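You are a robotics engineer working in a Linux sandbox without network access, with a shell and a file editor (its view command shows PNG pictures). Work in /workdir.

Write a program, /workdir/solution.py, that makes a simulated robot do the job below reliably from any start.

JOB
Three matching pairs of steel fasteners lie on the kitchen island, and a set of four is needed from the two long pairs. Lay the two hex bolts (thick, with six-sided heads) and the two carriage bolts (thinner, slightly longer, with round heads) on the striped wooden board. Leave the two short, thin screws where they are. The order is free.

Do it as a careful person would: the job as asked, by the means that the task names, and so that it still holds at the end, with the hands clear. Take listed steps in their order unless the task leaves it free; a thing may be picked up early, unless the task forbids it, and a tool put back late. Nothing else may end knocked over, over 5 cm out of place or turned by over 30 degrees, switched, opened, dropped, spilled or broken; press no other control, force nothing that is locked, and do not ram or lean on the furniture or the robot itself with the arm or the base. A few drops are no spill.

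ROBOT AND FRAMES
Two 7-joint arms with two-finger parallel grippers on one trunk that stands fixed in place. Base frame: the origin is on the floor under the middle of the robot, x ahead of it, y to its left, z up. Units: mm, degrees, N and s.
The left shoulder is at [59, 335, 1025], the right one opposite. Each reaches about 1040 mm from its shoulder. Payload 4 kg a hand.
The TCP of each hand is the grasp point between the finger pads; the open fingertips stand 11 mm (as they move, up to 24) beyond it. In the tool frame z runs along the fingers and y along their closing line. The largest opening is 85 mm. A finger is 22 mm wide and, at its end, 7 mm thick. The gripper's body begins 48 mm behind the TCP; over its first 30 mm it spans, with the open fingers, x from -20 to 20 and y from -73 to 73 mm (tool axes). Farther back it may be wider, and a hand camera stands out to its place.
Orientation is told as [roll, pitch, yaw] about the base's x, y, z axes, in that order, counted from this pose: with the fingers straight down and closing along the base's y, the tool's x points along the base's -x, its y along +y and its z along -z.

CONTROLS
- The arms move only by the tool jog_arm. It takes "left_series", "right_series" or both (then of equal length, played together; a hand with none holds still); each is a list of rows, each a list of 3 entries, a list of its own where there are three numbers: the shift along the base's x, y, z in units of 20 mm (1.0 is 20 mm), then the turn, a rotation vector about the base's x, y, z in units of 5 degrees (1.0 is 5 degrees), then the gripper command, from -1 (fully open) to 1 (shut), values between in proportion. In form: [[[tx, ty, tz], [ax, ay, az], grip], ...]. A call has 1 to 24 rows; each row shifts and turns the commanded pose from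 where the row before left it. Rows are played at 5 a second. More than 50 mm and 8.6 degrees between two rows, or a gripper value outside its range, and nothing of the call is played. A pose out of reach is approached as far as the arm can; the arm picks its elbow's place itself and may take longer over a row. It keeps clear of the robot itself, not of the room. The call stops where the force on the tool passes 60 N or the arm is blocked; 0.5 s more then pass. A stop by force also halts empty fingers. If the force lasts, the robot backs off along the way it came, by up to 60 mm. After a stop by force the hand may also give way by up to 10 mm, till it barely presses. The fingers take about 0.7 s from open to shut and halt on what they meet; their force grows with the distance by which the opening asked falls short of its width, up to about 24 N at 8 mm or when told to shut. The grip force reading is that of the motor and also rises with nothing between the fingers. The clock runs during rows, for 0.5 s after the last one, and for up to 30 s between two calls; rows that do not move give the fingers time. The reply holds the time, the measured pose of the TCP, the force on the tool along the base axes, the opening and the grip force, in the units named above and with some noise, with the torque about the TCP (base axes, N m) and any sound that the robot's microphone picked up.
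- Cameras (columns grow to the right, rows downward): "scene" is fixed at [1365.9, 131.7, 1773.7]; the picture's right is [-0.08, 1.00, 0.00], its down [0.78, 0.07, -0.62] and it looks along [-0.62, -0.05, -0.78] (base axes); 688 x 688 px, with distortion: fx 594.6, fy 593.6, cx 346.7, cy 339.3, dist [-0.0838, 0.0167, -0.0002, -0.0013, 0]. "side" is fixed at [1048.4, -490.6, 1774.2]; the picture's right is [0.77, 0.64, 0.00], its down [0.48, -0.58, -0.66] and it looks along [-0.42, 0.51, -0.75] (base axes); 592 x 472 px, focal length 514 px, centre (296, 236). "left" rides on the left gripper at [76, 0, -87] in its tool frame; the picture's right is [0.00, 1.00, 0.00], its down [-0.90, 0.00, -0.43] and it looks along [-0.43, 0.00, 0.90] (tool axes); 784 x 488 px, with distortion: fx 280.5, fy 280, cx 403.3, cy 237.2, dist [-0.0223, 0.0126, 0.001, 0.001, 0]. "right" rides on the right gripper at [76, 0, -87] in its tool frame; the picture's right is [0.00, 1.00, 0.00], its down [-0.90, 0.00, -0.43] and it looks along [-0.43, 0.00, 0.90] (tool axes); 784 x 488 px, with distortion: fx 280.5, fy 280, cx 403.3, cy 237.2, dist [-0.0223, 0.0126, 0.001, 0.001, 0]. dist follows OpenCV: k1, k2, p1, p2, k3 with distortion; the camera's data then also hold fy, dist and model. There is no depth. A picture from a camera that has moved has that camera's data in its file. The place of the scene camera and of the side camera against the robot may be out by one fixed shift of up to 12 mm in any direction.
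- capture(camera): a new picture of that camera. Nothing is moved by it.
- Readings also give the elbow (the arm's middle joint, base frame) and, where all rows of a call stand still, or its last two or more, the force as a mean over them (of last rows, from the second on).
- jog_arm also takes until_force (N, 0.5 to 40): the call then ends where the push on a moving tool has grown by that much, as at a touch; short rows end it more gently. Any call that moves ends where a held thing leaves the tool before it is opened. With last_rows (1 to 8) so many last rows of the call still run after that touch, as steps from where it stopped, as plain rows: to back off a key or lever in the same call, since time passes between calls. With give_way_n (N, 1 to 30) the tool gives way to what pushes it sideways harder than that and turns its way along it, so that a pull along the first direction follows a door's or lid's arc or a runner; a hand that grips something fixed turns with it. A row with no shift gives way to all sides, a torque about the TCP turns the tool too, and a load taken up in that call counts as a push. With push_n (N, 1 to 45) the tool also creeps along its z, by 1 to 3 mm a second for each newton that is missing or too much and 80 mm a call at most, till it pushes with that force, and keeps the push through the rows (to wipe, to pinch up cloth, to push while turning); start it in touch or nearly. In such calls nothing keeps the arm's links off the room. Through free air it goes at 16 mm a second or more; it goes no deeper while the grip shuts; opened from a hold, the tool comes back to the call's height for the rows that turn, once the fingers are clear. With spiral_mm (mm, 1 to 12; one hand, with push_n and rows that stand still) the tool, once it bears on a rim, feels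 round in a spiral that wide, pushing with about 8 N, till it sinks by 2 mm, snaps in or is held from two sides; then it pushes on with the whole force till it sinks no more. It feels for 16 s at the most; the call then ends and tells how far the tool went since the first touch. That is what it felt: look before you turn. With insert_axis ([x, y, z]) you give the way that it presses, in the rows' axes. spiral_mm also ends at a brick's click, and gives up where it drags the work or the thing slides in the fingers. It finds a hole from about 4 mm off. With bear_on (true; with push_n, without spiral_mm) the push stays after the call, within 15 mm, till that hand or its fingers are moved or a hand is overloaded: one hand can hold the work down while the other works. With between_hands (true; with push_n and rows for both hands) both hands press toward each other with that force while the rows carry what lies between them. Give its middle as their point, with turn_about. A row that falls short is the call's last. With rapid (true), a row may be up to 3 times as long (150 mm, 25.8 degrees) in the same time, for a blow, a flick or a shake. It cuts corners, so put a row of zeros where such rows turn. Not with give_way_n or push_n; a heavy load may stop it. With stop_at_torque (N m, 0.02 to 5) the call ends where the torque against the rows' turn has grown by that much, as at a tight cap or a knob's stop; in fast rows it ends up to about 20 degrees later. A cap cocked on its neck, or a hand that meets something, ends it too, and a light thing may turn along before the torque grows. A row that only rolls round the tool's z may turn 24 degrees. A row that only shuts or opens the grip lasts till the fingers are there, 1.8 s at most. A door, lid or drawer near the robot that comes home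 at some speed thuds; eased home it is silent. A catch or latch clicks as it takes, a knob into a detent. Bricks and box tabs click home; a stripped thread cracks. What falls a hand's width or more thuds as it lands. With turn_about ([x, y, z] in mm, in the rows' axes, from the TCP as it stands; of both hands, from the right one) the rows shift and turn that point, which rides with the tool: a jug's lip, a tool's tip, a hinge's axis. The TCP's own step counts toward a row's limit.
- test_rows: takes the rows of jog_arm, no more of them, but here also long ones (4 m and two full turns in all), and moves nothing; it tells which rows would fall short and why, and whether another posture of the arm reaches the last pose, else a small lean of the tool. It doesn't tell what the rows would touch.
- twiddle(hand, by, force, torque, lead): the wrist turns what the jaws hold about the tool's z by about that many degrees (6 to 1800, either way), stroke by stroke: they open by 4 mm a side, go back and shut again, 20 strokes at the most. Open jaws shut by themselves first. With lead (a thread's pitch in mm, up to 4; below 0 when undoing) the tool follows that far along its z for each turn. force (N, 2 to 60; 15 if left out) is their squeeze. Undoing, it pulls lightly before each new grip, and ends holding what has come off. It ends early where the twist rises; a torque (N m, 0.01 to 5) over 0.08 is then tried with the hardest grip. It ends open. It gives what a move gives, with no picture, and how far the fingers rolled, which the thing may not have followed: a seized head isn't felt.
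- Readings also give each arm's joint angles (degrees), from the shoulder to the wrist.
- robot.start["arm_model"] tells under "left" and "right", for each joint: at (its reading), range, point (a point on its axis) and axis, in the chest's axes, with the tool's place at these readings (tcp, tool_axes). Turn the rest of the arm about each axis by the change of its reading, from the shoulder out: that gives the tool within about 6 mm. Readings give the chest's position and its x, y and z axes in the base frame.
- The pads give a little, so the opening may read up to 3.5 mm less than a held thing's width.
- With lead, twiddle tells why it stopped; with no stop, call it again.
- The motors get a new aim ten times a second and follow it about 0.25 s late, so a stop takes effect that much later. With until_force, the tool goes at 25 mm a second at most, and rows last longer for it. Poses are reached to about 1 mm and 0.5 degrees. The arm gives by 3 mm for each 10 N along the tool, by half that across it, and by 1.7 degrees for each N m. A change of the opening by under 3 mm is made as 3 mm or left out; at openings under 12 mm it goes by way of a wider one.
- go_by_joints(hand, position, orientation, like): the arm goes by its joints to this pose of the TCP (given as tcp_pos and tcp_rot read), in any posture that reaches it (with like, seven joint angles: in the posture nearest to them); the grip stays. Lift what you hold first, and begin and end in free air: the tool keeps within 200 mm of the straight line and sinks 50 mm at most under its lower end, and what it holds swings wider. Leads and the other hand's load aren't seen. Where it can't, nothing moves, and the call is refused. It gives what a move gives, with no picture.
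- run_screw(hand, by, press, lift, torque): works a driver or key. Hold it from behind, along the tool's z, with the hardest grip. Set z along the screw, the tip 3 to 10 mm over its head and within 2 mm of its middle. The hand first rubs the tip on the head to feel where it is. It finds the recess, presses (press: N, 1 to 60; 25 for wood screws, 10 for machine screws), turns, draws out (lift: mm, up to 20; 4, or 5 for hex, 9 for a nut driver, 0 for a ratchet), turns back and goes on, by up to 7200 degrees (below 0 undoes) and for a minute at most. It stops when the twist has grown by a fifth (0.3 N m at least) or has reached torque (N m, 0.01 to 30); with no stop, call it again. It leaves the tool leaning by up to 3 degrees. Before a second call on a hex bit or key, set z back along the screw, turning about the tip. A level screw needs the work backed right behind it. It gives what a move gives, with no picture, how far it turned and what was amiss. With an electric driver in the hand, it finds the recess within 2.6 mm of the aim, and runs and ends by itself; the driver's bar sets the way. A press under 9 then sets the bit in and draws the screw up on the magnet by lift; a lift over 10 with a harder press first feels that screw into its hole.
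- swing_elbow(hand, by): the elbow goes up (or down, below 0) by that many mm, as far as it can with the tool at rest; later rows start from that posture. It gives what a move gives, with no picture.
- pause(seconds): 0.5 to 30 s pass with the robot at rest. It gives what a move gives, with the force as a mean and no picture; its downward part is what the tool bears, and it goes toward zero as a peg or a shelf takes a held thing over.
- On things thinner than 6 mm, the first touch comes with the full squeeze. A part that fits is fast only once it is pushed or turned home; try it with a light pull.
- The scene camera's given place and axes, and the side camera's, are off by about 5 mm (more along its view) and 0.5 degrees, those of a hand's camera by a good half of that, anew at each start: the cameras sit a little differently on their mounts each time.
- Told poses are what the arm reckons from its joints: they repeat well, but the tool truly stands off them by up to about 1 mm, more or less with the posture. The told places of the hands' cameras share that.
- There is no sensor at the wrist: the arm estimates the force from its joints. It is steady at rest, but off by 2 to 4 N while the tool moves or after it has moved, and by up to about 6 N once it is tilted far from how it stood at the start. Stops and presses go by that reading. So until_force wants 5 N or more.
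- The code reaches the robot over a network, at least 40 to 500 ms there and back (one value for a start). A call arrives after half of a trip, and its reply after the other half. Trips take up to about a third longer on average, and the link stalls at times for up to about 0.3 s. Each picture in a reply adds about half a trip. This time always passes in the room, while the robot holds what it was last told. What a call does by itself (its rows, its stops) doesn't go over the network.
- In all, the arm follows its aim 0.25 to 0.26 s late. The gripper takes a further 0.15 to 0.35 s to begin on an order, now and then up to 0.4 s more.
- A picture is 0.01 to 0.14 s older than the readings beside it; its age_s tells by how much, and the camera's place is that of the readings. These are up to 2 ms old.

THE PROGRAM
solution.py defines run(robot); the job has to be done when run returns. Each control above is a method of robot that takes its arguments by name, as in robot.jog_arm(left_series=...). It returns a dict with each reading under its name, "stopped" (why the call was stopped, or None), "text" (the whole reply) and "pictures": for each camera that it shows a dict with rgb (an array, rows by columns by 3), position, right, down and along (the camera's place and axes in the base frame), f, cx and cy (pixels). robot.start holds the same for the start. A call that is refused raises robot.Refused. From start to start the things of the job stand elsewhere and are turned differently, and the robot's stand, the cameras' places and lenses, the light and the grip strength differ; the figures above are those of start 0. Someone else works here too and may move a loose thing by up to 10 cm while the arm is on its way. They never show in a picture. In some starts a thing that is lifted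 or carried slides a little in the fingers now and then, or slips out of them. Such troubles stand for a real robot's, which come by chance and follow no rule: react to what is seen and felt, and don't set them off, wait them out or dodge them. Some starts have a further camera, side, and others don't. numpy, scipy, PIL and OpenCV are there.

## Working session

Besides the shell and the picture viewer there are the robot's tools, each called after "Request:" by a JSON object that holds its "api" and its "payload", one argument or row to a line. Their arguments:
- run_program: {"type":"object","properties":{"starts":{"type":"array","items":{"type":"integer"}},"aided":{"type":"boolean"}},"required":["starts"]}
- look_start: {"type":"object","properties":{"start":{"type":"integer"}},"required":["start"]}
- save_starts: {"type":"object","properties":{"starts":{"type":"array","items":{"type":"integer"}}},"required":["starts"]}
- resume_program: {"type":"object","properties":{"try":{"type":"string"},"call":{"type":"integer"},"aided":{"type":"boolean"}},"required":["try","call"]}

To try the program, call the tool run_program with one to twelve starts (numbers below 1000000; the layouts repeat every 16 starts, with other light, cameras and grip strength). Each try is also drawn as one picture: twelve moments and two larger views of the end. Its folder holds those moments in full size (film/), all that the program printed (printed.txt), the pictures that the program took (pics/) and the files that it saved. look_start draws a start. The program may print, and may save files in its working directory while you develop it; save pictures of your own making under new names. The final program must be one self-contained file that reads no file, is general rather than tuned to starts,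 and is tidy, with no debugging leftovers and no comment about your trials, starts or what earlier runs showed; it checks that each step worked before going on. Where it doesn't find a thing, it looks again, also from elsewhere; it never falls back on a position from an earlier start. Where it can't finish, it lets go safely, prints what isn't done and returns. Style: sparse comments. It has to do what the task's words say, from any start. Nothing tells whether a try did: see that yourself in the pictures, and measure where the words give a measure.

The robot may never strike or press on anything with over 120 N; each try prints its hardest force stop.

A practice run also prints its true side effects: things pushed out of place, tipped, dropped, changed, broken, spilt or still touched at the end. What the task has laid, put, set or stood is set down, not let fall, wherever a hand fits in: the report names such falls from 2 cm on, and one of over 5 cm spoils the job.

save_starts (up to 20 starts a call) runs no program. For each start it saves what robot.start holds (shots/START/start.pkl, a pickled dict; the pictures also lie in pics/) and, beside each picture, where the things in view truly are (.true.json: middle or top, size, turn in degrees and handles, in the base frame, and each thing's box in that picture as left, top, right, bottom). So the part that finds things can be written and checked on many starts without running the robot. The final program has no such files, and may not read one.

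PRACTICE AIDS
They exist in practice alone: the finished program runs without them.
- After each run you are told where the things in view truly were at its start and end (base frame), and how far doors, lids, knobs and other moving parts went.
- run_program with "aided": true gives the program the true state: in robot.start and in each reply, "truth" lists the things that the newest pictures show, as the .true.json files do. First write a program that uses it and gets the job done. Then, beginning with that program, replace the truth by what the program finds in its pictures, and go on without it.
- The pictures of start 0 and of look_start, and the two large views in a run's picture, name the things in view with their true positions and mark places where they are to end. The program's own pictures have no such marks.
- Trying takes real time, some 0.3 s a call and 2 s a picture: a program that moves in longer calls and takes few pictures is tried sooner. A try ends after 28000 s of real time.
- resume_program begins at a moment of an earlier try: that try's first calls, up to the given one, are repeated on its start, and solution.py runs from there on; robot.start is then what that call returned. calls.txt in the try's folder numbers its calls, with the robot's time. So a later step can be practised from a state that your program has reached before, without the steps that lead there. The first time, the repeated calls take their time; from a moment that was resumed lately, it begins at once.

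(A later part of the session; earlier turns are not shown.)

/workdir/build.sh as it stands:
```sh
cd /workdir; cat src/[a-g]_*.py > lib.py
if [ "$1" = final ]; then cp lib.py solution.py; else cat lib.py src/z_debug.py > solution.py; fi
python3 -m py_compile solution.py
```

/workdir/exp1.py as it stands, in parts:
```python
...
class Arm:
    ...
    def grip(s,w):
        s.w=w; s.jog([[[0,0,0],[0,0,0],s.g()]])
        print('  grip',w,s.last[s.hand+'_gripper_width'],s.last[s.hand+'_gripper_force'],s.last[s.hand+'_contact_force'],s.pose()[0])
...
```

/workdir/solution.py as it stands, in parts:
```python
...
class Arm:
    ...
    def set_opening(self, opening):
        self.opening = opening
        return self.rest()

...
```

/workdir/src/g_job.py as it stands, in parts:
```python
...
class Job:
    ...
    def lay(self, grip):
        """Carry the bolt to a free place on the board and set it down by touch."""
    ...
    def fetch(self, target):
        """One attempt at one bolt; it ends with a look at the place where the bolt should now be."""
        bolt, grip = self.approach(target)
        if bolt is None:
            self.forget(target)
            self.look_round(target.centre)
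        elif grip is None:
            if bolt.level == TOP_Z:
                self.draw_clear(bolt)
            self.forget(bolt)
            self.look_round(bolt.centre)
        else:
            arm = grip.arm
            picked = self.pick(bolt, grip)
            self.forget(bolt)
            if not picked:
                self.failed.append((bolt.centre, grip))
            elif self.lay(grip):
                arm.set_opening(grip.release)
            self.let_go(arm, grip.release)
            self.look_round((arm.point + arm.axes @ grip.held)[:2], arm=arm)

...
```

Request:
{"api": "run_program", "payload": {
  "starts": [1000,1001,1002,1003,1004,1005,1006,1007,1008,1009,1010,1011]
}}

```text
start 1000: the program ran to its end; ended at 179 s after 89 calls; force stops 0; side effects: none; picture: runs/021_start1000/film.png
truly, at the start (base frame, mm): hex bolt middle [640.0, -374.0, 909.0], turned 27.0 degrees; striped board middle [824.0, -51.0, 912.0], turned 95.0 degrees; hex bolt middle [633.0, -238.0, 909.0], turned 161.0 degrees; carriage bolt middle [559.0, 281.0, 907.0], turned -141.0 degrees; carriage bolt middle [883.0, 258.0, 907.0], turned 10.0 degrees; machine screw middle [591.0, -2.0, 905.0], turned 0.0 degrees
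truly, at the end (base frame, mm): hex bolt middle [814.0, -38.0, 933.0], turned 111.0 degrees; striped board middle [824.0, -51.0, 912.0], turned 95.0 degrees; hex bolt middle [751.0, -102.0, 933.0], turned 109.0 degrees; carriage bolt middle [894.0, -2.0, 931.0], turned -112.0 degrees; carriage bolt middle [755.0, -17.0, 931.0], turned -26.0 degrees; machine screw middle [592.0, -152.0, 905.0], turned 40.0 degrees
truly, parts that move: island left drawer slides from 0 (shut) to 280 (open) mm: 0 at the start, 0 to 0 on the way, 0 at the end; island right drawer slides from 0 (shut) to 280 (open) mm: 0 at the start, 0 to 0 on the way, 0 at the end
Done: the four long bolts lie on the board.

start 1001: the program ran to its end; ended at 210 s after 103 calls; force stops 0; side effects: none; picture: runs/021_start1001/film.png
truly, at the start (base frame, mm): hex bolt middle [648.0, -390.0, 909.0], turned -173.0 degrees; striped board middle [778.0, 0.0, 912.0], turned 2.0 degrees; hex bolt middle [638.0, -253.0, 909.0], turned -74.0 degrees; carriage bolt middle [601.0, 403.0, 907.0], turned 13.0 degrees; carriage bolt middle [727.0, 318.0, 907.0], turned 161.0 degrees; machine screw middle [568.0, -2.0, 905.0], turned 0.0 degrees
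truly, at the end (base frame, mm): hex bolt middle [824.0, 59.0, 931.0], turned -66.0 degrees; striped board middle [778.0, 0.0, 912.0], turned 2.0 degrees; hex bolt middle [741.0, -100.0, 933.0], turned -71.0 degrees; carriage bolt middle [752.0, -29.0, 931.0], turned 62.0 degrees; carriage bolt middle [747.0, 46.0, 931.0], turned 73.0 degrees; machine screw middle [569.0, -152.0, 905.0], turned 40.0 degrees
truly, parts that move: island right drawer slides from 0 (shut) to 280 (open) mm: 0 at the start, 0 to 0 on the way, 0 at the end; island left drawer slides from 0 (shut) to 280 (open) mm: 0 at the start, 0 to 0 on the way, 0 at the end
Done: the four long bolts lie on the board.

start 1002: the program ran to its end; ended at 269 s after 123 calls; force stops 0; side effects: none; picture: runs/021_start1002/film.png
truly, at the start (base frame, mm): hex bolt middle [749.0, -443.0, 909.0], turned -139.0 degrees; striped board middle [810.0, 65.0, 912.0], turned 2.0 degrees; hex bolt middle [847.0, -398.0, 909.0], turned 135.0 degrees; carriage bolt middle [867.0, 477.0, 907.0], turned 173.0 degrees; carriage bolt middle [909.0, 347.0, 907.0], turned -5.0 degrees; machine screw middle [600.0, 63.0, 905.0], turned 0.0 degrees; machine screw middle [601.0, -87.0, 905.0], turned 40.0 degrees
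truly, at the end (base frame, mm): hex bolt middle [771.0, -22.0, 933.0], turned -67.0 degrees; striped board middle [810.0, 65.0, 912.0], turned 2.0 degrees; hex bolt middle [769.0, 149.0, 933.0], turned 124.0 degrees; carriage bolt middle [812.0, 35.0, 931.0], turned 65.0 degrees; carriage bolt middle [828.0, 126.0, 931.0], turned -21.0 degrees
truly, parts that move: island right drawer slides from 0 (shut) to 280 (open) mm: 0 at the start, 0 to 0 on the way, 0 at the end; island left drawer slides from 0 (shut) to 280 (open) mm: 0 at the start, 0 to 0 on the way, 0 at the end
Done: the four long bolts lie on the board.

start 1003: the program ran to its end; ended at 175 s after 93 calls; force stops 0; side effects: none; picture: runs/021_start1003/film.png
truly, at the start (base frame, mm): hex bolt middle [586.0, -353.0, 909.0], turned -120.0 degrees; striped board middle [831.0, 31.0, 912.0], turned 3.0 degrees; hex bolt middle [721.0, -394.0, 909.0], turned 172.0 degrees; carriage bolt middle [645.0, 373.0, 907.0], turned 128.0 degrees; carriage bolt middle [782.0, 398.0, 907.0], turned 135.0 degrees; machine screw middle [601.0, -104.0, 905.0], turned 40.0 degrees; machine screw middle [600.0, 46.0, 905.0], turned 0.0 degrees
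truly, at the end (base frame, mm): hex bolt middle [795.0, -53.0, 933.0], turned -69.0 degrees; striped board middle [831.0, 31.0, 912.0], turned 3.0 degrees; hex bolt middle [879.0, -77.0, 933.0], turned 108.0 degrees; carriage bolt middle [791.0, 43.0, 931.0], turned 68.0 degrees; carriage bolt middle [788.0, 129.0, 931.0], turned 75.0 degrees
truly, parts that move: island right drawer slides from 0 (shut) to 280 (open) mm: 0 at the start, 0 to 0 on the way, 0 at the end; island left drawer slides from 0 (shut) to 280 (open) mm: 0 at the start, 0 to 0 on the way, 0 at the end
Done: the four long bolts lie on the board.

start 1004: the program ran to its end; ended at 190 s after 90 calls; force stops 0; side effects: none; picture: runs/021_start1004/film.png
truly, at the start (base frame, mm): hex bolt middle [843.0, -275.0, 909.0], turned -155.0 degrees; striped board middle [780.0, 60.0, 912.0], turned -1.0 degrees; hex bolt middle [690.0, -434.0, 909.0], turned 170.0 degrees; carriage bolt middle [564.0, 358.0, 907.0], turned 82.0 degrees; carriage bolt middle [667.0, 327.0, 907.0], turned -54.0 degrees; machine screw middle [588.0, -202.0, 905.0], turned 40.0 degrees; machine screw middle [587.0, -52.0, 905.0], turned 0.0 degrees
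truly, at the end (base frame, mm): hex bolt middle [750.0, -37.0, 933.0], turned -158.0 degrees; striped board middle [780.0, 60.0, 912.0], turned -1.0 degrees; hex bolt middle [824.0, 20.0, 933.0], turned 115.0 degrees; carriage bolt middle [740.0, 63.0, 931.0], turned 68.0 degrees; carriage bolt middle [741.0, 161.0, 931.0], turned -104.0 degrees; machine screw middle [588.0, -202.0, 905.0], turned 40.0 degrees
truly, parts that move: island right drawer slides from 0 (shut) to 280 (open) mm: 0 at the start, 0 to 0 on the way, 0 at the end; island left drawer slides from 0 (shut) to 280 (open) mm: 0 at the start, 0 to 0 on the way, 0 at the end
Done: the four long bolts lie on the board.

start 1005: the program ran to its end; ended at 161 s after 87 calls; force stops 0; side effects: none; picture: runs/021_start1005/film.png
truly, at the start (base frame, mm): hex bolt middle [862.0, 405.0, 909.0], turned 36.0 degrees; striped board middle [692.0, 118.0, 912.0], turned 139.0 degrees; hex bolt middle [920.0, 436.0, 909.0], turned -26.0 degrees; carriage bolt middle [466.0, -222.0, 907.0], turned 140.0 degrees; carriage bolt middle [470.0, -314.0, 907.0], turned 31.0 degrees; island right drawer middle [560.0, -41.0, 767.0], slid to 0.0 (shut 0.0, open 280.0)
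truly, at the end (base frame, mm): hex bolt middle [690.0, 116.0, 933.0], turned 72.0 degrees; striped board middle [692.0, 118.0, 912.0], turned 139.0 degrees; hex bolt middle [709.0, 206.0, 933.0], turned -11.0 degrees; carriage bolt middle [606.0, 61.0, 931.0], turned 126.0 degrees; carriage bolt middle [659.0, 15.0, 931.0], turned 120.0 degrees
truly, parts that move: island right drawer slides from 0 (shut) to 280 (open) mm: 0 at the start, 0 to 0 on the way, 0 at the end; island left drawer slides from 0 (shut) to 280 (open) mm: 0 at the start, 0 to 0 on the way, 0 at the end
Done: the four long bolts lie on the board.

start 1006: the program ran to its end; ended at 173 s after 88 calls; force stops 0; side effects: none; picture: runs/021_start1006/film.png
truly, at the start (base frame, mm): hex bolt middle [585.0, 448.0, 909.0], turned -77.0 degrees; striped board middle [469.0, 677.0, 912.0], turned 47.0 degrees; hex bolt middle [672.0, 335.0, 909.0], turned 109.0 degrees; carriage bolt middle [26.0, 799.0, 907.0], turned -80.0 degrees; carriage bolt middle [279.0, 1017.0, 907.0], turned -48.0 degrees; machine screw middle [428.0, 422.0, 905.0], turned 85.0 degrees; machine screw middle [322.0, 527.0, 905.0], turned 45.0 degrees
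truly, at the end (base frame, mm): hex bolt middle [472.0, 679.0, 933.0], turned -50.0 degrees; striped board middle [469.0, 677.0, 912.0], turned 47.0 degrees; hex bolt middle [521.0, 629.0, 933.0], turned 123.0 degrees; carriage bolt middle [533.0, 560.0, 931.0], turned -65.0 degrees; carriage bolt middle [419.0, 725.0, 931.0], turned -43.0 degrees; machine screw middle [428.0, 422.0, 905.0], turned 85.0 degrees; machine screw middle [322.0, 527.0, 905.0], turned 45.0 degrees
truly, parts that move: island right drawer slides from 0 (shut) to 280 (open) mm: 0 at the start, 0 to 0 on the way, 0 at the end; island left drawer slides from 0 (shut) to 280 (open) mm: 0 at the start, 0 to 0 on the way, 0 at the end
Done: the four long bolts lie on the board.

start 1007: the program ran to its end; ended at 184 s after 94 calls; force stops 0; side effects: none; picture: runs/021_start1007/film.png
truly, at the start (base frame, mm): hex bolt middle [845.0, -388.0, 909.0], turned -179.0 degrees; striped board middle [801.0, 50.0, 912.0], turned 2.0 degrees; hex bolt middle [920.0, -256.0, 909.0], turned 24.0 degrees; carriage bolt middle [704.0, 373.0, 907.0], turned 3.0 degrees; carriage bolt middle [794.0, 388.0, 907.0], turned -140.0 degrees; machine screw middle [591.0, 48.0, 905.0], turned 0.0 degrees; machine screw middle [592.0, -102.0, 905.0], turned 40.0 degrees
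truly, at the end (base frame, mm): hex bolt middle [762.0, -64.0, 933.0], turned -135.0 degrees; striped board middle [801.0, 50.0, 912.0], turned 2.0 degrees; hex bolt middle [841.0, 80.0, 933.0], turned 28.0 degrees; carriage bolt middle [771.0, 75.0, 931.0], turned -110.0 degrees; carriage bolt middle [759.0, 7.0, 931.0], turned -115.0 degrees
truly, parts that move: island right drawer slides from 0 (shut) to 280 (open) mm: 0 at the start, 0 to 0 on the way, 0 at the end; island left drawer slides from 0 (shut) to 280 (open) mm: 0 at the start, 0 to 0 on the way, 0 at the end
Done: the four long bolts lie on the board.

start 1008: the program ran to its end; ended at 170 s after 92 calls; force stops 0; side effects: none; picture: runs/021_start1008/film.png
truly, at the start (base frame, mm): hex bolt middle [658.0, -320.0, 909.0], turned 94.0 degrees; striped board middle [941.0, 0.0, 912.0], turned 2.0 degrees; hex bolt middle [773.0, -266.0, 909.0], turned -132.0 degrees; carriage bolt middle [739.0, 431.0, 907.0], turned -103.0 degrees; carriage bolt middle [890.0, 251.0, 907.0], turned 91.0 degrees; machine screw middle [732.0, -152.0, 905.0], turned 40.0 degrees; machine screw middle [731.0, -2.0, 905.0], turned 0.0 degrees
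truly, at the end (base frame, mm): hex bolt middle [903.0, -112.0, 933.0], turned 105.0 degrees; striped board middle [941.0, 0.0, 912.0], turned 2.0 degrees; hex bolt middle [889.0, -56.0, 933.0], turned -71.0 degrees; carriage bolt middle [899.0, 0.0, 931.0], turned -112.0 degrees; carriage bolt middle [897.0, 68.0, 931.0], turned 72.0 degrees
truly, parts that move: island right drawer slides from 0 (shut) to 280 (open) mm: 0 at the start, 0 to 0 on the way, 0 at the end; island left drawer slides from 0 (shut) to 280 (open) mm: 0 at the start, 0 to 0 on the way, 0 at the end
Done: the four long bolts lie on the board.

start 1009: the program ran to its end; ended at 190 s after 92 calls; force stops 0; side effects: none; picture: runs/021_start1009/film.png
truly, at the start (base frame, mm): hex bolt middle [725.0, -239.0, 909.0], turned -5.0 degrees; striped board middle [836.0, 52.0, 912.0], turned -172.0 degrees; hex bolt middle [883.0, -370.0, 909.0], turned 113.0 degrees; carriage bolt middle [568.0, 409.0, 907.0], turned 4.0 degrees; carriage bolt middle [781.0, 419.0, 907.0], turned -5.0 degrees; machine screw middle [615.0, 48.0, 905.0], turned 0.0 degrees
truly, at the end (base frame, mm): hex bolt middle [802.0, -9.0, 933.0], turned -67.0 degrees; striped board middle [836.0, 52.0, 912.0], turned -172.0 degrees; hex bolt middle [854.0, -57.0, 933.0], turned 109.0 degrees; carriage bolt middle [785.0, 116.0, 931.0], turned -107.0 degrees; carriage bolt middle [836.0, 52.0, 931.0], turned -110.0 degrees
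truly, parts that move: island right drawer slides from 0 (shut) to 280 (open) mm: 0 at the start, 0 to 0 on the way, 0 at the end; island left drawer slides from 0 (shut) to 280 (open) mm: 0 at the start, 0 to 0 on the way, 0 at the end
Done: the four long bolts lie on the board.

start 1010: the program ran to its end; ended at 177 s after 90 calls; force stops 0; side effects: none; picture: runs/021_start1010/film.png
truly, at the start (base frame, mm): hex bolt middle [693.0, -445.0, 909.0], turned -45.0 degrees; striped board middle [806.0, 89.0, 912.0], turned -5.0 degrees; hex bolt middle [803.0, -171.0, 909.0], turned -147.0 degrees; carriage bolt middle [627.0, 413.0, 907.0], turned -11.0 degrees; carriage bolt middle [617.0, 219.0, 907.0], turned -30.0 degrees; machine screw middle [576.0, 48.0, 905.0], turned 0.0 degrees
truly, at the end (base frame, mm): hex bolt middle [840.0, -11.0, 933.0], turned -67.0 degrees; striped board middle [806.0, 89.0, 912.0], turned -5.0 degrees; hex bolt middle [789.0, 34.0, 933.0], turned -63.0 degrees; carriage bolt middle [771.0, 176.0, 931.0], turned -102.0 degrees; carriage bolt middle [779.0, 103.0, 931.0], turned -108.0 degrees; machine screw middle [577.0, -102.0, 905.0], turned 40.0 degrees
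truly, parts that move: island right drawer slides from 0 (shut) to 280 (open) mm: 0 at the start, 0 to 0 on the way, 0 at the end; island left drawer slides from 0 (shut) to 280 (open) mm: 0 at the start, 0 to 0 on the way, 0 at the end
Done: the four long bolts lie on the board.

start 1011: the program ran to its end; ended at 170 s after 97 calls; force stops 0; side effects: none; picture: runs/021_start1011/film.png
truly, at the start (base frame, mm): hex bolt middle [833.0, -370.0, 909.0], turned 124.0 degrees; striped board middle [859.0, 7.0, 912.0], turned 175.0 degrees; hex bolt middle [791.0, -451.0, 909.0], turned -79.0 degrees; carriage bolt middle [615.0, 252.0, 907.0], turned -145.0 degrees; carriage bolt middle [790.0, 364.0, 907.0], turned 141.0 degrees; machine screw middle [600.0, 12.0, 905.0], turned 0.0 degrees; machine screw middle [601.0, -138.0, 905.0], turned 40.0 degrees
truly, at the end (base frame, mm): hex bolt middle [816.0, -43.0, 933.0], turned 111.0 degrees; striped board middle [859.0, 7.0, 912.0], turned 175.0 degrees; hex bolt middle [849.0, -103.0, 933.0], turned -74.0 degrees; carriage bolt middle [817.0, 24.0, 931.0], turned -113.0 degrees; carriage bolt middle [839.0, 92.0, 931.0], turned 73.0 degrees; machine screw middle [601.0, -138.0, 905.0], turned 40.0 degrees
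Done: the four long bolts lie on the board.
```

```bash
cd /workdir && md5sum solution.py final_a.py && ls runs/021_start1002 && head -40 runs/021_start1002/calls.txt | tail -12; cat runs/021_start1002/printed.txt
```

```text
5f083e4537c2739a8109d5d0ad4d9cc0  solution.py
5f083e4537c2739a8109d5d0ad4d9cc0  final_a.py
calls.txt
film
film.png
pics
printed.txt
solution.py
29 78.8 s jog_arm
30 79.2 s capture
31 81.4 s jog_arm
32 83.2 s jog_arm
33 83.6 s capture
34 86.6 s jog_arm
35 87.0 s capture
36 89.4 s jog_arm
37 89.8 s capture
38 92.0 s jog_arm
39 94.0 s jog_arm
40 96.9 s jog_arm
Done: the four long bolts lie on the board.
```

View /workdir/runs/021_start1002/film.png

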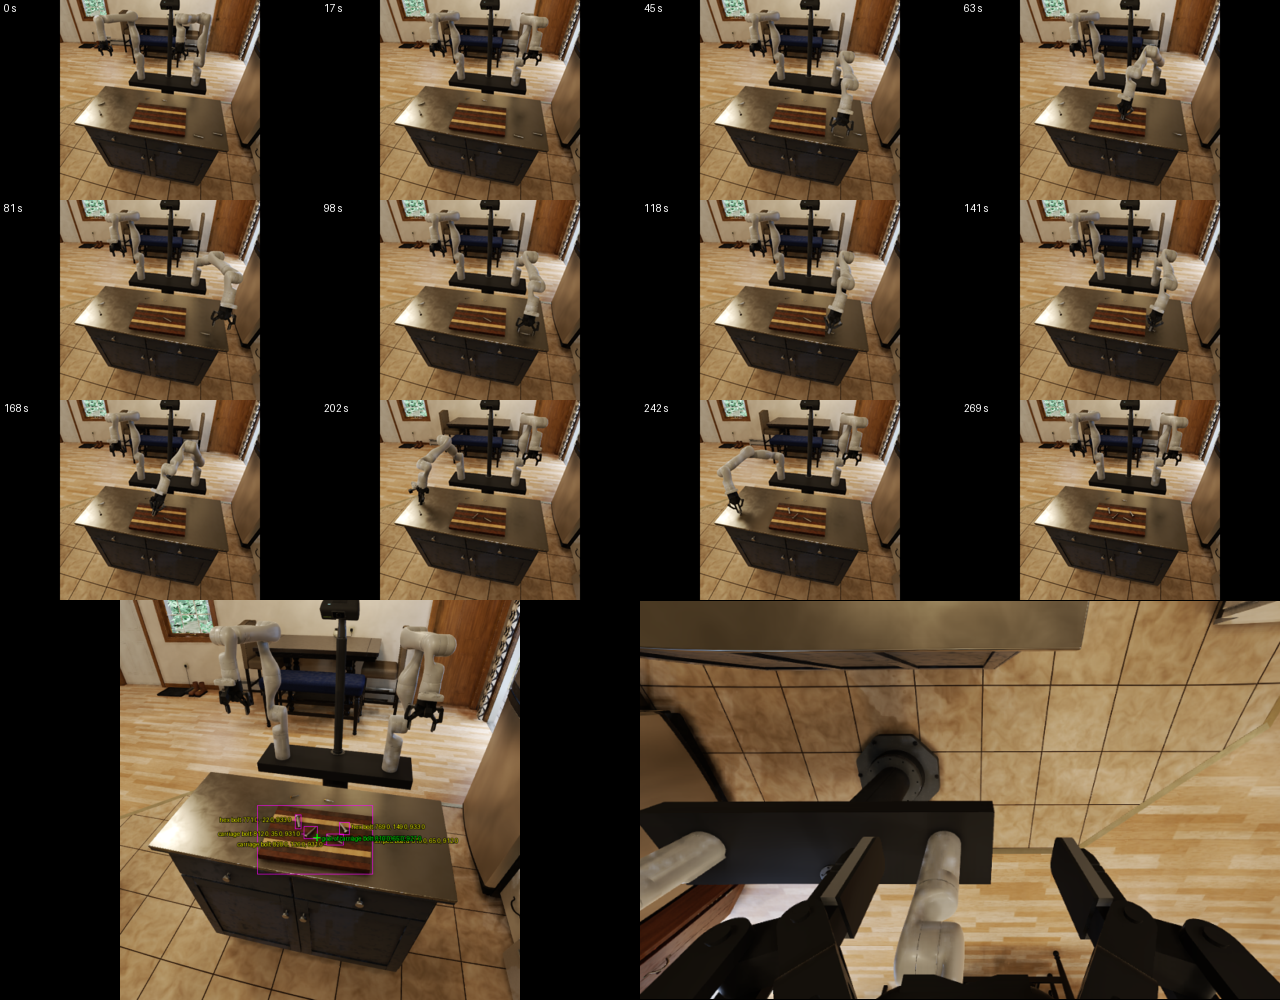

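```bash
cd /workdir && python3 - <<'E'
def sub(p,a,b):
    s=open(p).read(); assert s.count(a)==1,(p,a,s.count(a)); open(p,'w').write(s.replace(a,b))
sub('src/g_job.py',"""                self.failed.append((bolt.centre, grip))
            elif self.lay(grip):
                arm.set_opening(grip.release)
""","""                print("A bolt wasn't lifted or slipped in the lift; looking for it again.")
                self.failed.append((bolt.centre, grip))
            elif self.lay(grip):
                arm.set_opening(grip.release)
            else:
                print("A bolt slipped on the way or found no place; looking for it again.")
""")
E
sh build.sh final; md5sum solution.py; cp solution.py final_b.py; sed -n '/def fetch/,/# the whole/p' solution.py
```

```text
cbc98ca6b0336f4e9c45eb06e2f6842b  solution.py
    def fetch(self, target):
        """One attempt at one bolt; it ends with a look at the place where the bolt should now be."""
        bolt, grip = self.approach(target)
        if bolt is None:
            self.forget(target)
            self.look_round(target.centre)
        elif grip is None:
            if bolt.level == TOP_Z:
                self.draw_clear(bolt)
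            self.forget(bolt)
            self.look_round(bolt.centre)
        else:
            arm = grip.arm
            picked = self.pick(bolt, grip)
            self.forget(bolt)
            if not picked:
                print("A bolt wasn't lifted or slipped in the lift; looking for it again.")
                self.failed.append((bolt.centre, grip))
            elif self.lay(grip):
                arm.set_opening(grip.release)
            else:
                print("A bolt slipped on the way or found no place; looking for it again.")
            self.let_go(arm, grip.release)
            self.look_round((arm.point + arm.axes @ grip.held)[:2], arm=arm)

    # the whole
```

Request:
{"api": "run_program", "payload": {
  "starts": [2012,2013,2014,2015,2016,2017,2018,2019,2020,2021,2022,2023]
}}

```text
start 2012: the program ran to its end; ended at 194 s after 97 calls; force stops 0; side effects: none; picture: runs/022_start2012/film.png
truly, at the start (base frame, mm): hex bolt middle [843.0, -275.0, 909.0], turned -155.0 degrees; striped board middle [780.0, 60.0, 912.0], turned -1.0 degrees; hex bolt middle [690.0, -434.0, 909.0], turned 170.0 degrees; carriage bolt middle [564.0, 358.0, 907.0], turned 82.0 degrees; carriage bolt middle [667.0, 327.0, 907.0], turned -54.0 degrees; machine screw middle [587.0, -52.0, 905.0], turned 0.0 degrees
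truly, at the end (base frame, mm): hex bolt middle [821.0, 4.0, 933.0], turned -66.0 degrees; striped board middle [780.0, 60.0, 912.0], turned -1.0 degrees; hex bolt middle [736.0, -51.0, 933.0], turned 113.0 degrees; carriage bolt middle [738.0, 60.0, 931.0], turned 68.0 degrees; carriage bolt middle [755.0, 131.0, 931.0], turned -107.0 degrees; machine screw middle [588.0, -202.0, 905.0], turned 40.0 degrees
truly, parts that move: island right drawer slides from 0 (shut) to 280 (open) mm: 0 at the start, 0 to 0 on the way, 0 at the end; island left drawer slides from 0 (shut) to 280 (open) mm: 0 at the start, 0 to 0 on the way, 0 at the end
Done: the four long bolts lie on the board.

start 2013: the program ran to its end; ended at 179 s after 87 calls; force stops 0; side effects: none; picture: runs/022_start2013/film.png
truly, at the start (base frame, mm): hex bolt middle [862.0, 405.0, 909.0], turned 36.0 degrees; striped board middle [692.0, 118.0, 912.0], turned 139.0 degrees; hex bolt middle [920.0, 436.0, 909.0], turned -26.0 degrees; carriage bolt middle [466.0, -222.0, 907.0], turned 140.0 degrees; carriage bolt middle [470.0, -314.0, 907.0], turned 31.0 degrees
truly, at the end (base frame, mm): hex bolt middle [693.0, 116.0, 933.0], turned 71.0 degrees; striped board middle [692.0, 118.0, 912.0], turned 139.0 degrees; hex bolt middle [775.0, 152.0, 933.0], turned -16.0 degrees; carriage bolt middle [606.0, 61.0, 931.0], turned 127.0 degrees; carriage bolt middle [657.0, 14.0, 931.0], turned 120.0 degrees
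truly, parts that move: island right drawer slides from 0 (shut) to 280 (open) mm: 0 at the start, 0 to 0 on the way, 0 at the end; island left drawer slides from 0 (shut) to 280 (open) mm: 0 at the start, 0 to 0 on the way, 0 at the end
Done: the four long bolts lie on the board.

start 2014: the program ran to its end; ended at 215 s after 116 calls; force stops 0; side effects: none; picture: runs/022_start2014/film.png
truly, at the start (base frame, mm): hex bolt middle [585.0, 448.0, 909.0], turned -77.0 degrees; striped board middle [469.0, 677.0, 912.0], turned 47.0 degrees; hex bolt middle [672.0, 335.0, 909.0], turned 109.0 degrees; carriage bolt middle [26.0, 799.0, 907.0], turned -80.0 degrees; carriage bolt middle [279.0, 1017.0, 907.0], turned -48.0 degrees; machine screw middle [428.0, 422.0, 905.0], turned 85.0 degrees; machine screw middle [322.0, 527.0, 905.0], turned 45.0 degrees
truly, at the end (base frame, mm): hex bolt middle [474.0, 674.0, 933.0], turned -48.0 degrees; striped board middle [469.0, 677.0, 912.0], turned 47.0 degrees; hex bolt middle [425.0, 715.0, 933.0], turned 136.0 degrees; carriage bolt middle [500.0, 611.0, 931.0], turned -58.0 degrees; carriage bolt middle [357.0, 723.0, 931.0], turned -37.0 degrees; machine screw middle [428.0, 422.0, 905.0], turned 85.0 degrees; machine screw middle [322.0, 527.0, 905.0], turned 45.0 degrees
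truly, parts that move: island right drawer slides from 0 (shut) to 280 (open) mm: 0 at the start, 0 to 0 on the way, 0 at the end; island left drawer slides from 0 (shut) to 280 (open) mm: 0 at the start, 0 to 0 on the way, 0 at the end
A bolt slipped on the way or found no place; looking for it again.
A bolt slipped on the way or found no place; looking for it again.
Done: the four long bolts lie on the board.

start 2015: the program ran to its end; ended at 218 s after 95 calls; force stops 0; side effects: none; picture: runs/022_start2015/film.png
truly, at the start (base frame, mm): hex bolt middle [845.0, -388.0, 909.0], turned -179.0 degrees; striped board middle [801.0, 50.0, 912.0], turned 2.0 degrees; hex bolt middle [920.0, -256.0, 909.0], turned 24.0 degrees; carriage bolt middle [704.0, 373.0, 907.0], turned 3.0 degrees; carriage bolt middle [794.0, 388.0, 907.0], turned -140.0 degrees; machine screw middle [591.0, 48.0, 905.0], turned 0.0 degrees
truly, at the end (base frame, mm): hex bolt middle [844.0, -34.0, 933.0], turned -161.0 degrees; striped board middle [801.0, 50.0, 912.0], turned 2.0 degrees; hex bolt middle [841.0, 79.0, 933.0], turned 28.0 degrees; carriage bolt middle [773.0, 63.0, 931.0], turned -111.0 degrees; carriage bolt middle [760.0, -8.0, 931.0], turned -116.0 degrees
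truly, parts that move: island right drawer slides from 0 (shut) to 280 (open) mm: 0 at the start, 0 to 0 on the way, 0 at the end; island left drawer slides from 0 (shut) to 280 (open) mm: 0 at the start, 0 to 0 on the way, 0 at the end
Done: the four long bolts lie on the board.

start 2016: the program ran to its end; ended at 194 s after 97 calls; force stops 0; side effects: none; picture: runs/022_start2016/film.png
truly, at the start (base frame, mm): hex bolt middle [658.0, -320.0, 909.0], turned 94.0 degrees; striped board middle [941.0, 0.0, 912.0], turned 2.0 degrees; hex bolt middle [773.0, -266.0, 909.0], turned -132.0 degrees; carriage bolt middle [739.0, 431.0, 907.0], turned -103.0 degrees; carriage bolt middle [890.0, 251.0, 907.0], turned 91.0 degrees; machine screw middle [731.0, -2.0, 905.0], turned 0.0 degrees
truly, at the end (base frame, mm): hex bolt middle [904.0, -111.0, 933.0], turned 105.0 degrees; striped board middle [941.0, 0.0, 912.0], turned 2.0 degrees; hex bolt middle [887.0, -56.0, 933.0], turned -71.0 degrees; carriage bolt middle [895.0, 84.0, 931.0], turned -107.0 degrees; carriage bolt middle [901.0, 14.0, 931.0], turned 69.0 degrees
truly, parts that move: island right drawer slides from 0 (shut) to 280 (open) mm: 0 at the start, 0 to 0 on the way, 0 at the end; island left drawer slides from 0 (shut) to 280 (open) mm: 0 at the start, 0 to 0 on the way, 0 at the end
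Done: the four long bolts lie on the board.

start 2017: the program ran to its end; ended at 234 s after 112 calls; force stops 0; side effects: none; picture: runs/022_start2017/film.png
truly, at the start (base frame, mm): hex bolt middle [725.0, -239.0, 909.0], turned -5.0 degrees; striped board middle [836.0, 52.0, 912.0], turned -172.0 degrees; hex bolt middle [883.0, -370.0, 909.0], turned 113.0 degrees; carriage bolt middle [568.0, 409.0, 907.0], turned 4.0 degrees; carriage bolt middle [781.0, 419.0, 907.0], turned -5.0 degrees; machine screw middle [615.0, 48.0, 905.0], turned 0.0 degrees
truly, at the end (base frame, mm): hex bolt middle [824.0, -47.0, 933.0], turned -70.0 degrees; striped board middle [836.0, 52.0, 912.0], turned -172.0 degrees; hex bolt middle [862.0, 70.0, 933.0], turned 117.0 degrees; carriage bolt middle [785.0, 117.0, 931.0], turned -107.0 degrees; carriage bolt middle [826.0, 23.0, 931.0], turned -112.0 degrees
truly, parts that move: island right drawer slides from 0 (shut) to 280 (open) mm: 0 at the start, 0 to 0 on the way, 0 at the end; island left drawer slides from 0 (shut) to 280 (open) mm: 0 at the start, 0 to 0 on the way, 0 at the end
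Done: the four long bolts lie on the board.

start 2018: the program ran to its end; ended at 214 s after 95 calls; force stops 0; side effects: none; picture: runs/022_start2018/film.png
truly, at the start (base frame, mm): hex bolt middle [693.0, -445.0, 909.0], turned -45.0 degrees; striped board middle [806.0, 89.0, 912.0], turned -5.0 degrees; hex bolt middle [803.0, -171.0, 909.0], turned -147.0 degrees; carriage bolt middle [627.0, 413.0, 907.0], turned -11.0 degrees; carriage bolt middle [617.0, 219.0, 907.0], turned -30.0 degrees; machine screw middle [576.0, 48.0, 905.0], turned 0.0 degrees; machine screw middle [577.0, -102.0, 905.0], turned 40.0 degrees
truly, at the end (base frame, mm): hex bolt middle [839.0, -27.0, 933.0], turned -68.0 degrees; striped board middle [806.0, 89.0, 912.0], turned -5.0 degrees; hex bolt middle [799.0, 21.0, 933.0], turned -65.0 degrees; carriage bolt middle [770.0, 164.0, 931.0], turned -104.0 degrees; carriage bolt middle [779.0, 91.0, 931.0], turned -109.0 degrees; machine screw middle [577.0, -102.0, 905.0], turned 40.0 degrees
Done: the four long bolts lie on the board.

start 2019: the program ran to its end; ended at 196 s after 107 calls; force stops 0; side effects: none; picture: runs/022_start2019/film.png
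truly, at the start (base frame, mm): hex bolt middle [833.0, -370.0, 909.0], turned 124.0 degrees; striped board middle [859.0, 7.0, 912.0], turned 175.0 degrees; hex bolt middle [791.0, -451.0, 909.0], turned -79.0 degrees; carriage bolt middle [615.0, 252.0, 907.0], turned -145.0 degrees; carriage bolt middle [790.0, 364.0, 907.0], turned 141.0 degrees; machine screw middle [600.0, 12.0, 905.0], turned 0.0 degrees
truly, at the end (base frame, mm): hex bolt middle [827.0, -59.0, 933.0], turned 110.0 degrees; striped board middle [859.0, 7.0, 912.0], turned 175.0 degrees; hex bolt middle [802.0, -16.0, 933.0], turned -92.0 degrees; carriage bolt middle [857.0, 4.0, 930.0], turned 158.0 degrees; carriage bolt middle [839.0, 78.0, 931.0], turned 72.0 degrees; machine screw middle [601.0, -138.0, 905.0], turned 40.0 degrees
truly, parts that move: island right drawer slides from 0 (shut) to 280 (open) mm: 0 at the start, 0 to 0 on the way, 0 at the end; island left drawer slides from 0 (shut) to 280 (open) mm: 0 at the start, 0 to 0 on the way, 0 at the end
A bolt wasn't lifted or slipped in the lift; looking for it again.
Done: the four long bolts lie on the board.

start 2020: the program ran to its end; ended at 202 s after 88 calls; force stops 0; side effects: none; picture: runs/022_start2020/film.png
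truly, at the start (base frame, mm): hex bolt middle [689.0, -408.0, 909.0], turned -125.0 degrees; striped board middle [803.0, -40.0, 912.0], turned 13.0 degrees; hex bolt middle [831.0, -379.0, 909.0], turned 93.0 degrees; carriage bolt middle [542.0, 459.0, 907.0], turned 81.0 degrees; carriage bolt middle [866.0, 395.0, 907.0], turned 78.0 degrees; machine screw middle [600.0, 33.0, 905.0], turned 0.0 degrees
truly, at the end (base frame, mm): hex bolt middle [772.0, -74.0, 933.0], turned -70.0 degrees; striped board middle [803.0, -40.0, 912.0], turned 13.0 degrees; hex bolt middle [769.0, -4.0, 933.0], turned 115.0 degrees; carriage bolt middle [725.0, 58.0, 931.0], turned 67.0 degrees; carriage bolt middle [825.0, 65.0, 931.0], turned 72.0 degrees; machine screw middle [601.0, -117.0, 905.0], turned 40.0 degrees
truly, parts that move: island left drawer slides from 0 (shut) to 280 (open) mm: 0 at the start, 0 to 0 on the way, 0 at the end; island right drawer slides from 0 (shut) to 280 (open) mm: 0 at the start, 0 to 0 on the way, 0 at the end
Done: the four long bolts lie on the board.

start 2021: the program ran to its end; ended at 171 s after 95 calls; force stops 0; side effects: none; picture: runs/022_start2021/film.png
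truly, at the start (base frame, mm): hex bolt middle [513.0, -265.0, 909.0], turned 168.0 degrees; striped board middle [777.0, 30.0, 912.0], turned -90.0 degrees; hex bolt middle [746.0, -395.0, 909.0], turned 106.0 degrees; carriage bolt middle [780.0, 225.0, 907.0], turned 147.0 degrees; carriage bolt middle [727.0, 374.0, 907.0], turned -63.0 degrees; machine screw middle [557.0, -202.0, 905.0], turned 40.0 degrees; machine screw middle [556.0, -52.0, 905.0], turned 0.0 degrees
truly, at the end (base frame, mm): hex bolt middle [678.0, -11.0, 933.0], turned 118.0 degrees; striped board middle [777.0, 30.0, 912.0], turned -90.0 degrees; hex bolt middle [862.0, -11.0, 933.0], turned 112.0 degrees; carriage bolt middle [779.0, 31.0, 931.0], turned 67.0 degrees; carriage bolt middle [679.0, 73.0, 931.0], turned -113.0 degrees; machine screw middle [557.0, -202.0, 905.0], turned 40.0 degrees
truly, parts that move: island right drawer slides from 0 (shut) to 280 (open) mm: 0 at the start, 0 to 0 on the way, 0 at the end; island left drawer slides from 0 (shut) to 280 (open) mm: 0 at the start, 0 to 0 on the way, 0 at the end
Done: the four long bolts lie on the board.

start 2022: the program ran to its end; ended at 172 s after 89 calls; force stops 0; side effects: none; picture: runs/022_start2022/film.png
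truly, at the start (base frame, mm): hex bolt middle [700.0, -511.0, 909.0], turned 1.0 degrees; striped board middle [810.0, 2.0, 912.0], turned 2.0 degrees; hex bolt middle [629.0, -322.0, 909.0], turned -34.0 degrees; carriage bolt middle [630.0, 92.0, 907.0], turned 42.0 degrees; carriage bolt middle [879.0, 290.0, 907.0], turned -171.0 degrees; machine screw middle [600.0, 0.0, 905.0], turned 0.0 degrees; machine screw middle [601.0, -150.0, 905.0], turned 40.0 degrees
truly, at the end (base frame, mm): hex bolt middle [812.0, 7.0, 933.0], turned 114.0 degrees; striped board middle [810.0, 2.0, 912.0], turned 2.0 degrees; hex bolt middle [752.0, -68.0, 933.0], turned -61.0 degrees; carriage bolt middle [765.0, 72.0, 931.0], turned 70.0 degrees; carriage bolt middle [830.0, -80.0, 931.0], turned 151.0 degrees; machine screw middle [601.0, -150.0, 905.0], turned 40.0 degrees
truly, parts that move: island right drawer slides from 0 (shut) to 280 (open) mm: 0 at the start, 0 to 0 on the way, 0 at the end; island left drawer slides from 0 (shut) to 280 (open) mm: 0 at the start, 0 to 0 on the way, 0 at the end
A bolt slipped on the way or found no place; looking for it again.
Done: the four long bolts lie on the board.

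start 2023: the program ran to its end; ended at 231 s after 135 calls; force stops 0; side effects: none; picture: runs/022_start2023/film.png
truly, at the start (base frame, mm): hex bolt middle [897.0, -197.0, 909.0], turned -34.0 degrees; striped board middle [806.0, 47.0, 912.0], turned -178.0 degrees; hex bolt middle [680.0, -280.0, 909.0], turned 61.0 degrees; carriage bolt middle [593.0, 394.0, 907.0], turned 162.0 degrees; carriage bolt middle [662.0, 392.0, 907.0], turned 6.0 degrees; machine screw middle [589.0, 98.0, 905.0], turned 0.0 degrees; machine screw middle [590.0, -52.0, 905.0], turned 40.0 degrees
truly, at the end (base frame, mm): hex bolt middle [850.0, 23.0, 933.0], turned -66.0 degrees; striped board middle [806.0, 47.0, 912.0], turned -178.0 degrees; hex bolt middle [768.0, -50.0, 933.0], turned 112.0 degrees; carriage bolt middle [764.0, 61.0, 931.0], turned 69.0 degrees; carriage bolt middle [804.0, 117.0, 931.0], turned 74.0 degrees
truly, parts that move: island right drawer slides from 0 (shut) to 280 (open) mm: 0 at the start, 0 to 0 on the way, 0 at the end; island left drawer slides from 0 (shut) to 280 (open) mm: 0 at the start, 0 to 0 on the way, 0 at the end
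A bolt wasn't lifted or slipped in the lift; looking for it again.
A bolt slipped on the way or found no place; looking for it again.
A bolt wasn't lifted or slipped in the lift; looking for it again.
Done: the four long bolts lie on the board.
```

View /workdir/runs/022_start2023/film.png

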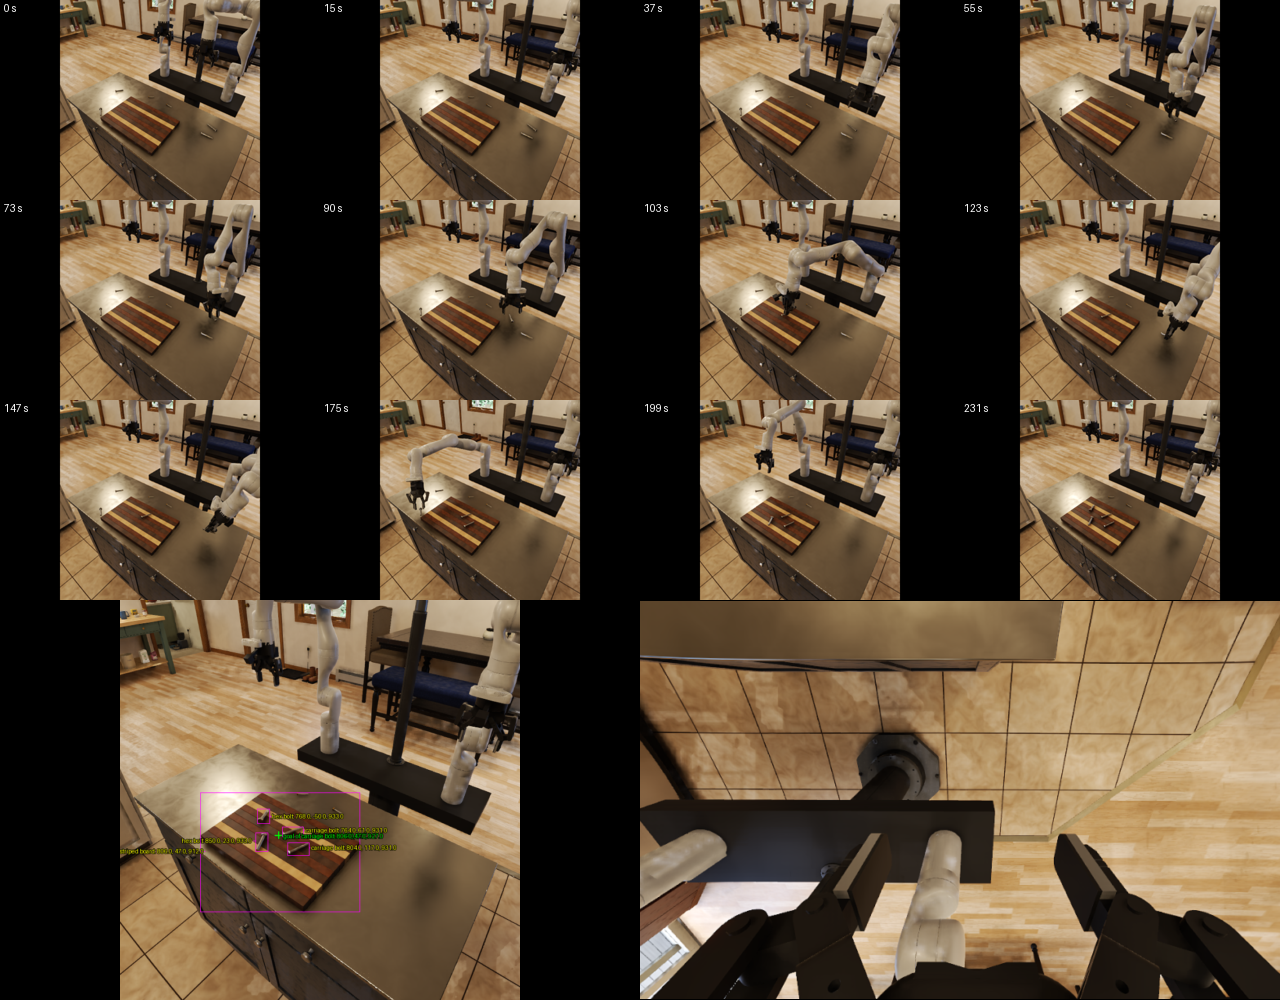

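```bash
cd /workdir && md5sum solution.py final_b.py runs/022_start2023/solution.py && grep -n -i -E "open\(|pickle|truth|debug|trial|start [0-9]" solution.py; awk 'length>120' solution.py | wc -l
```

```text
cbc98ca6b0336f4e9c45eb06e2f6842b  solution.py
cbc98ca6b0336f4e9c45eb06e2f6842b  final_b.py
cbc98ca6b0336f4e9c45eb06e2f6842b  runs/022_start2023/solution.py
0
```

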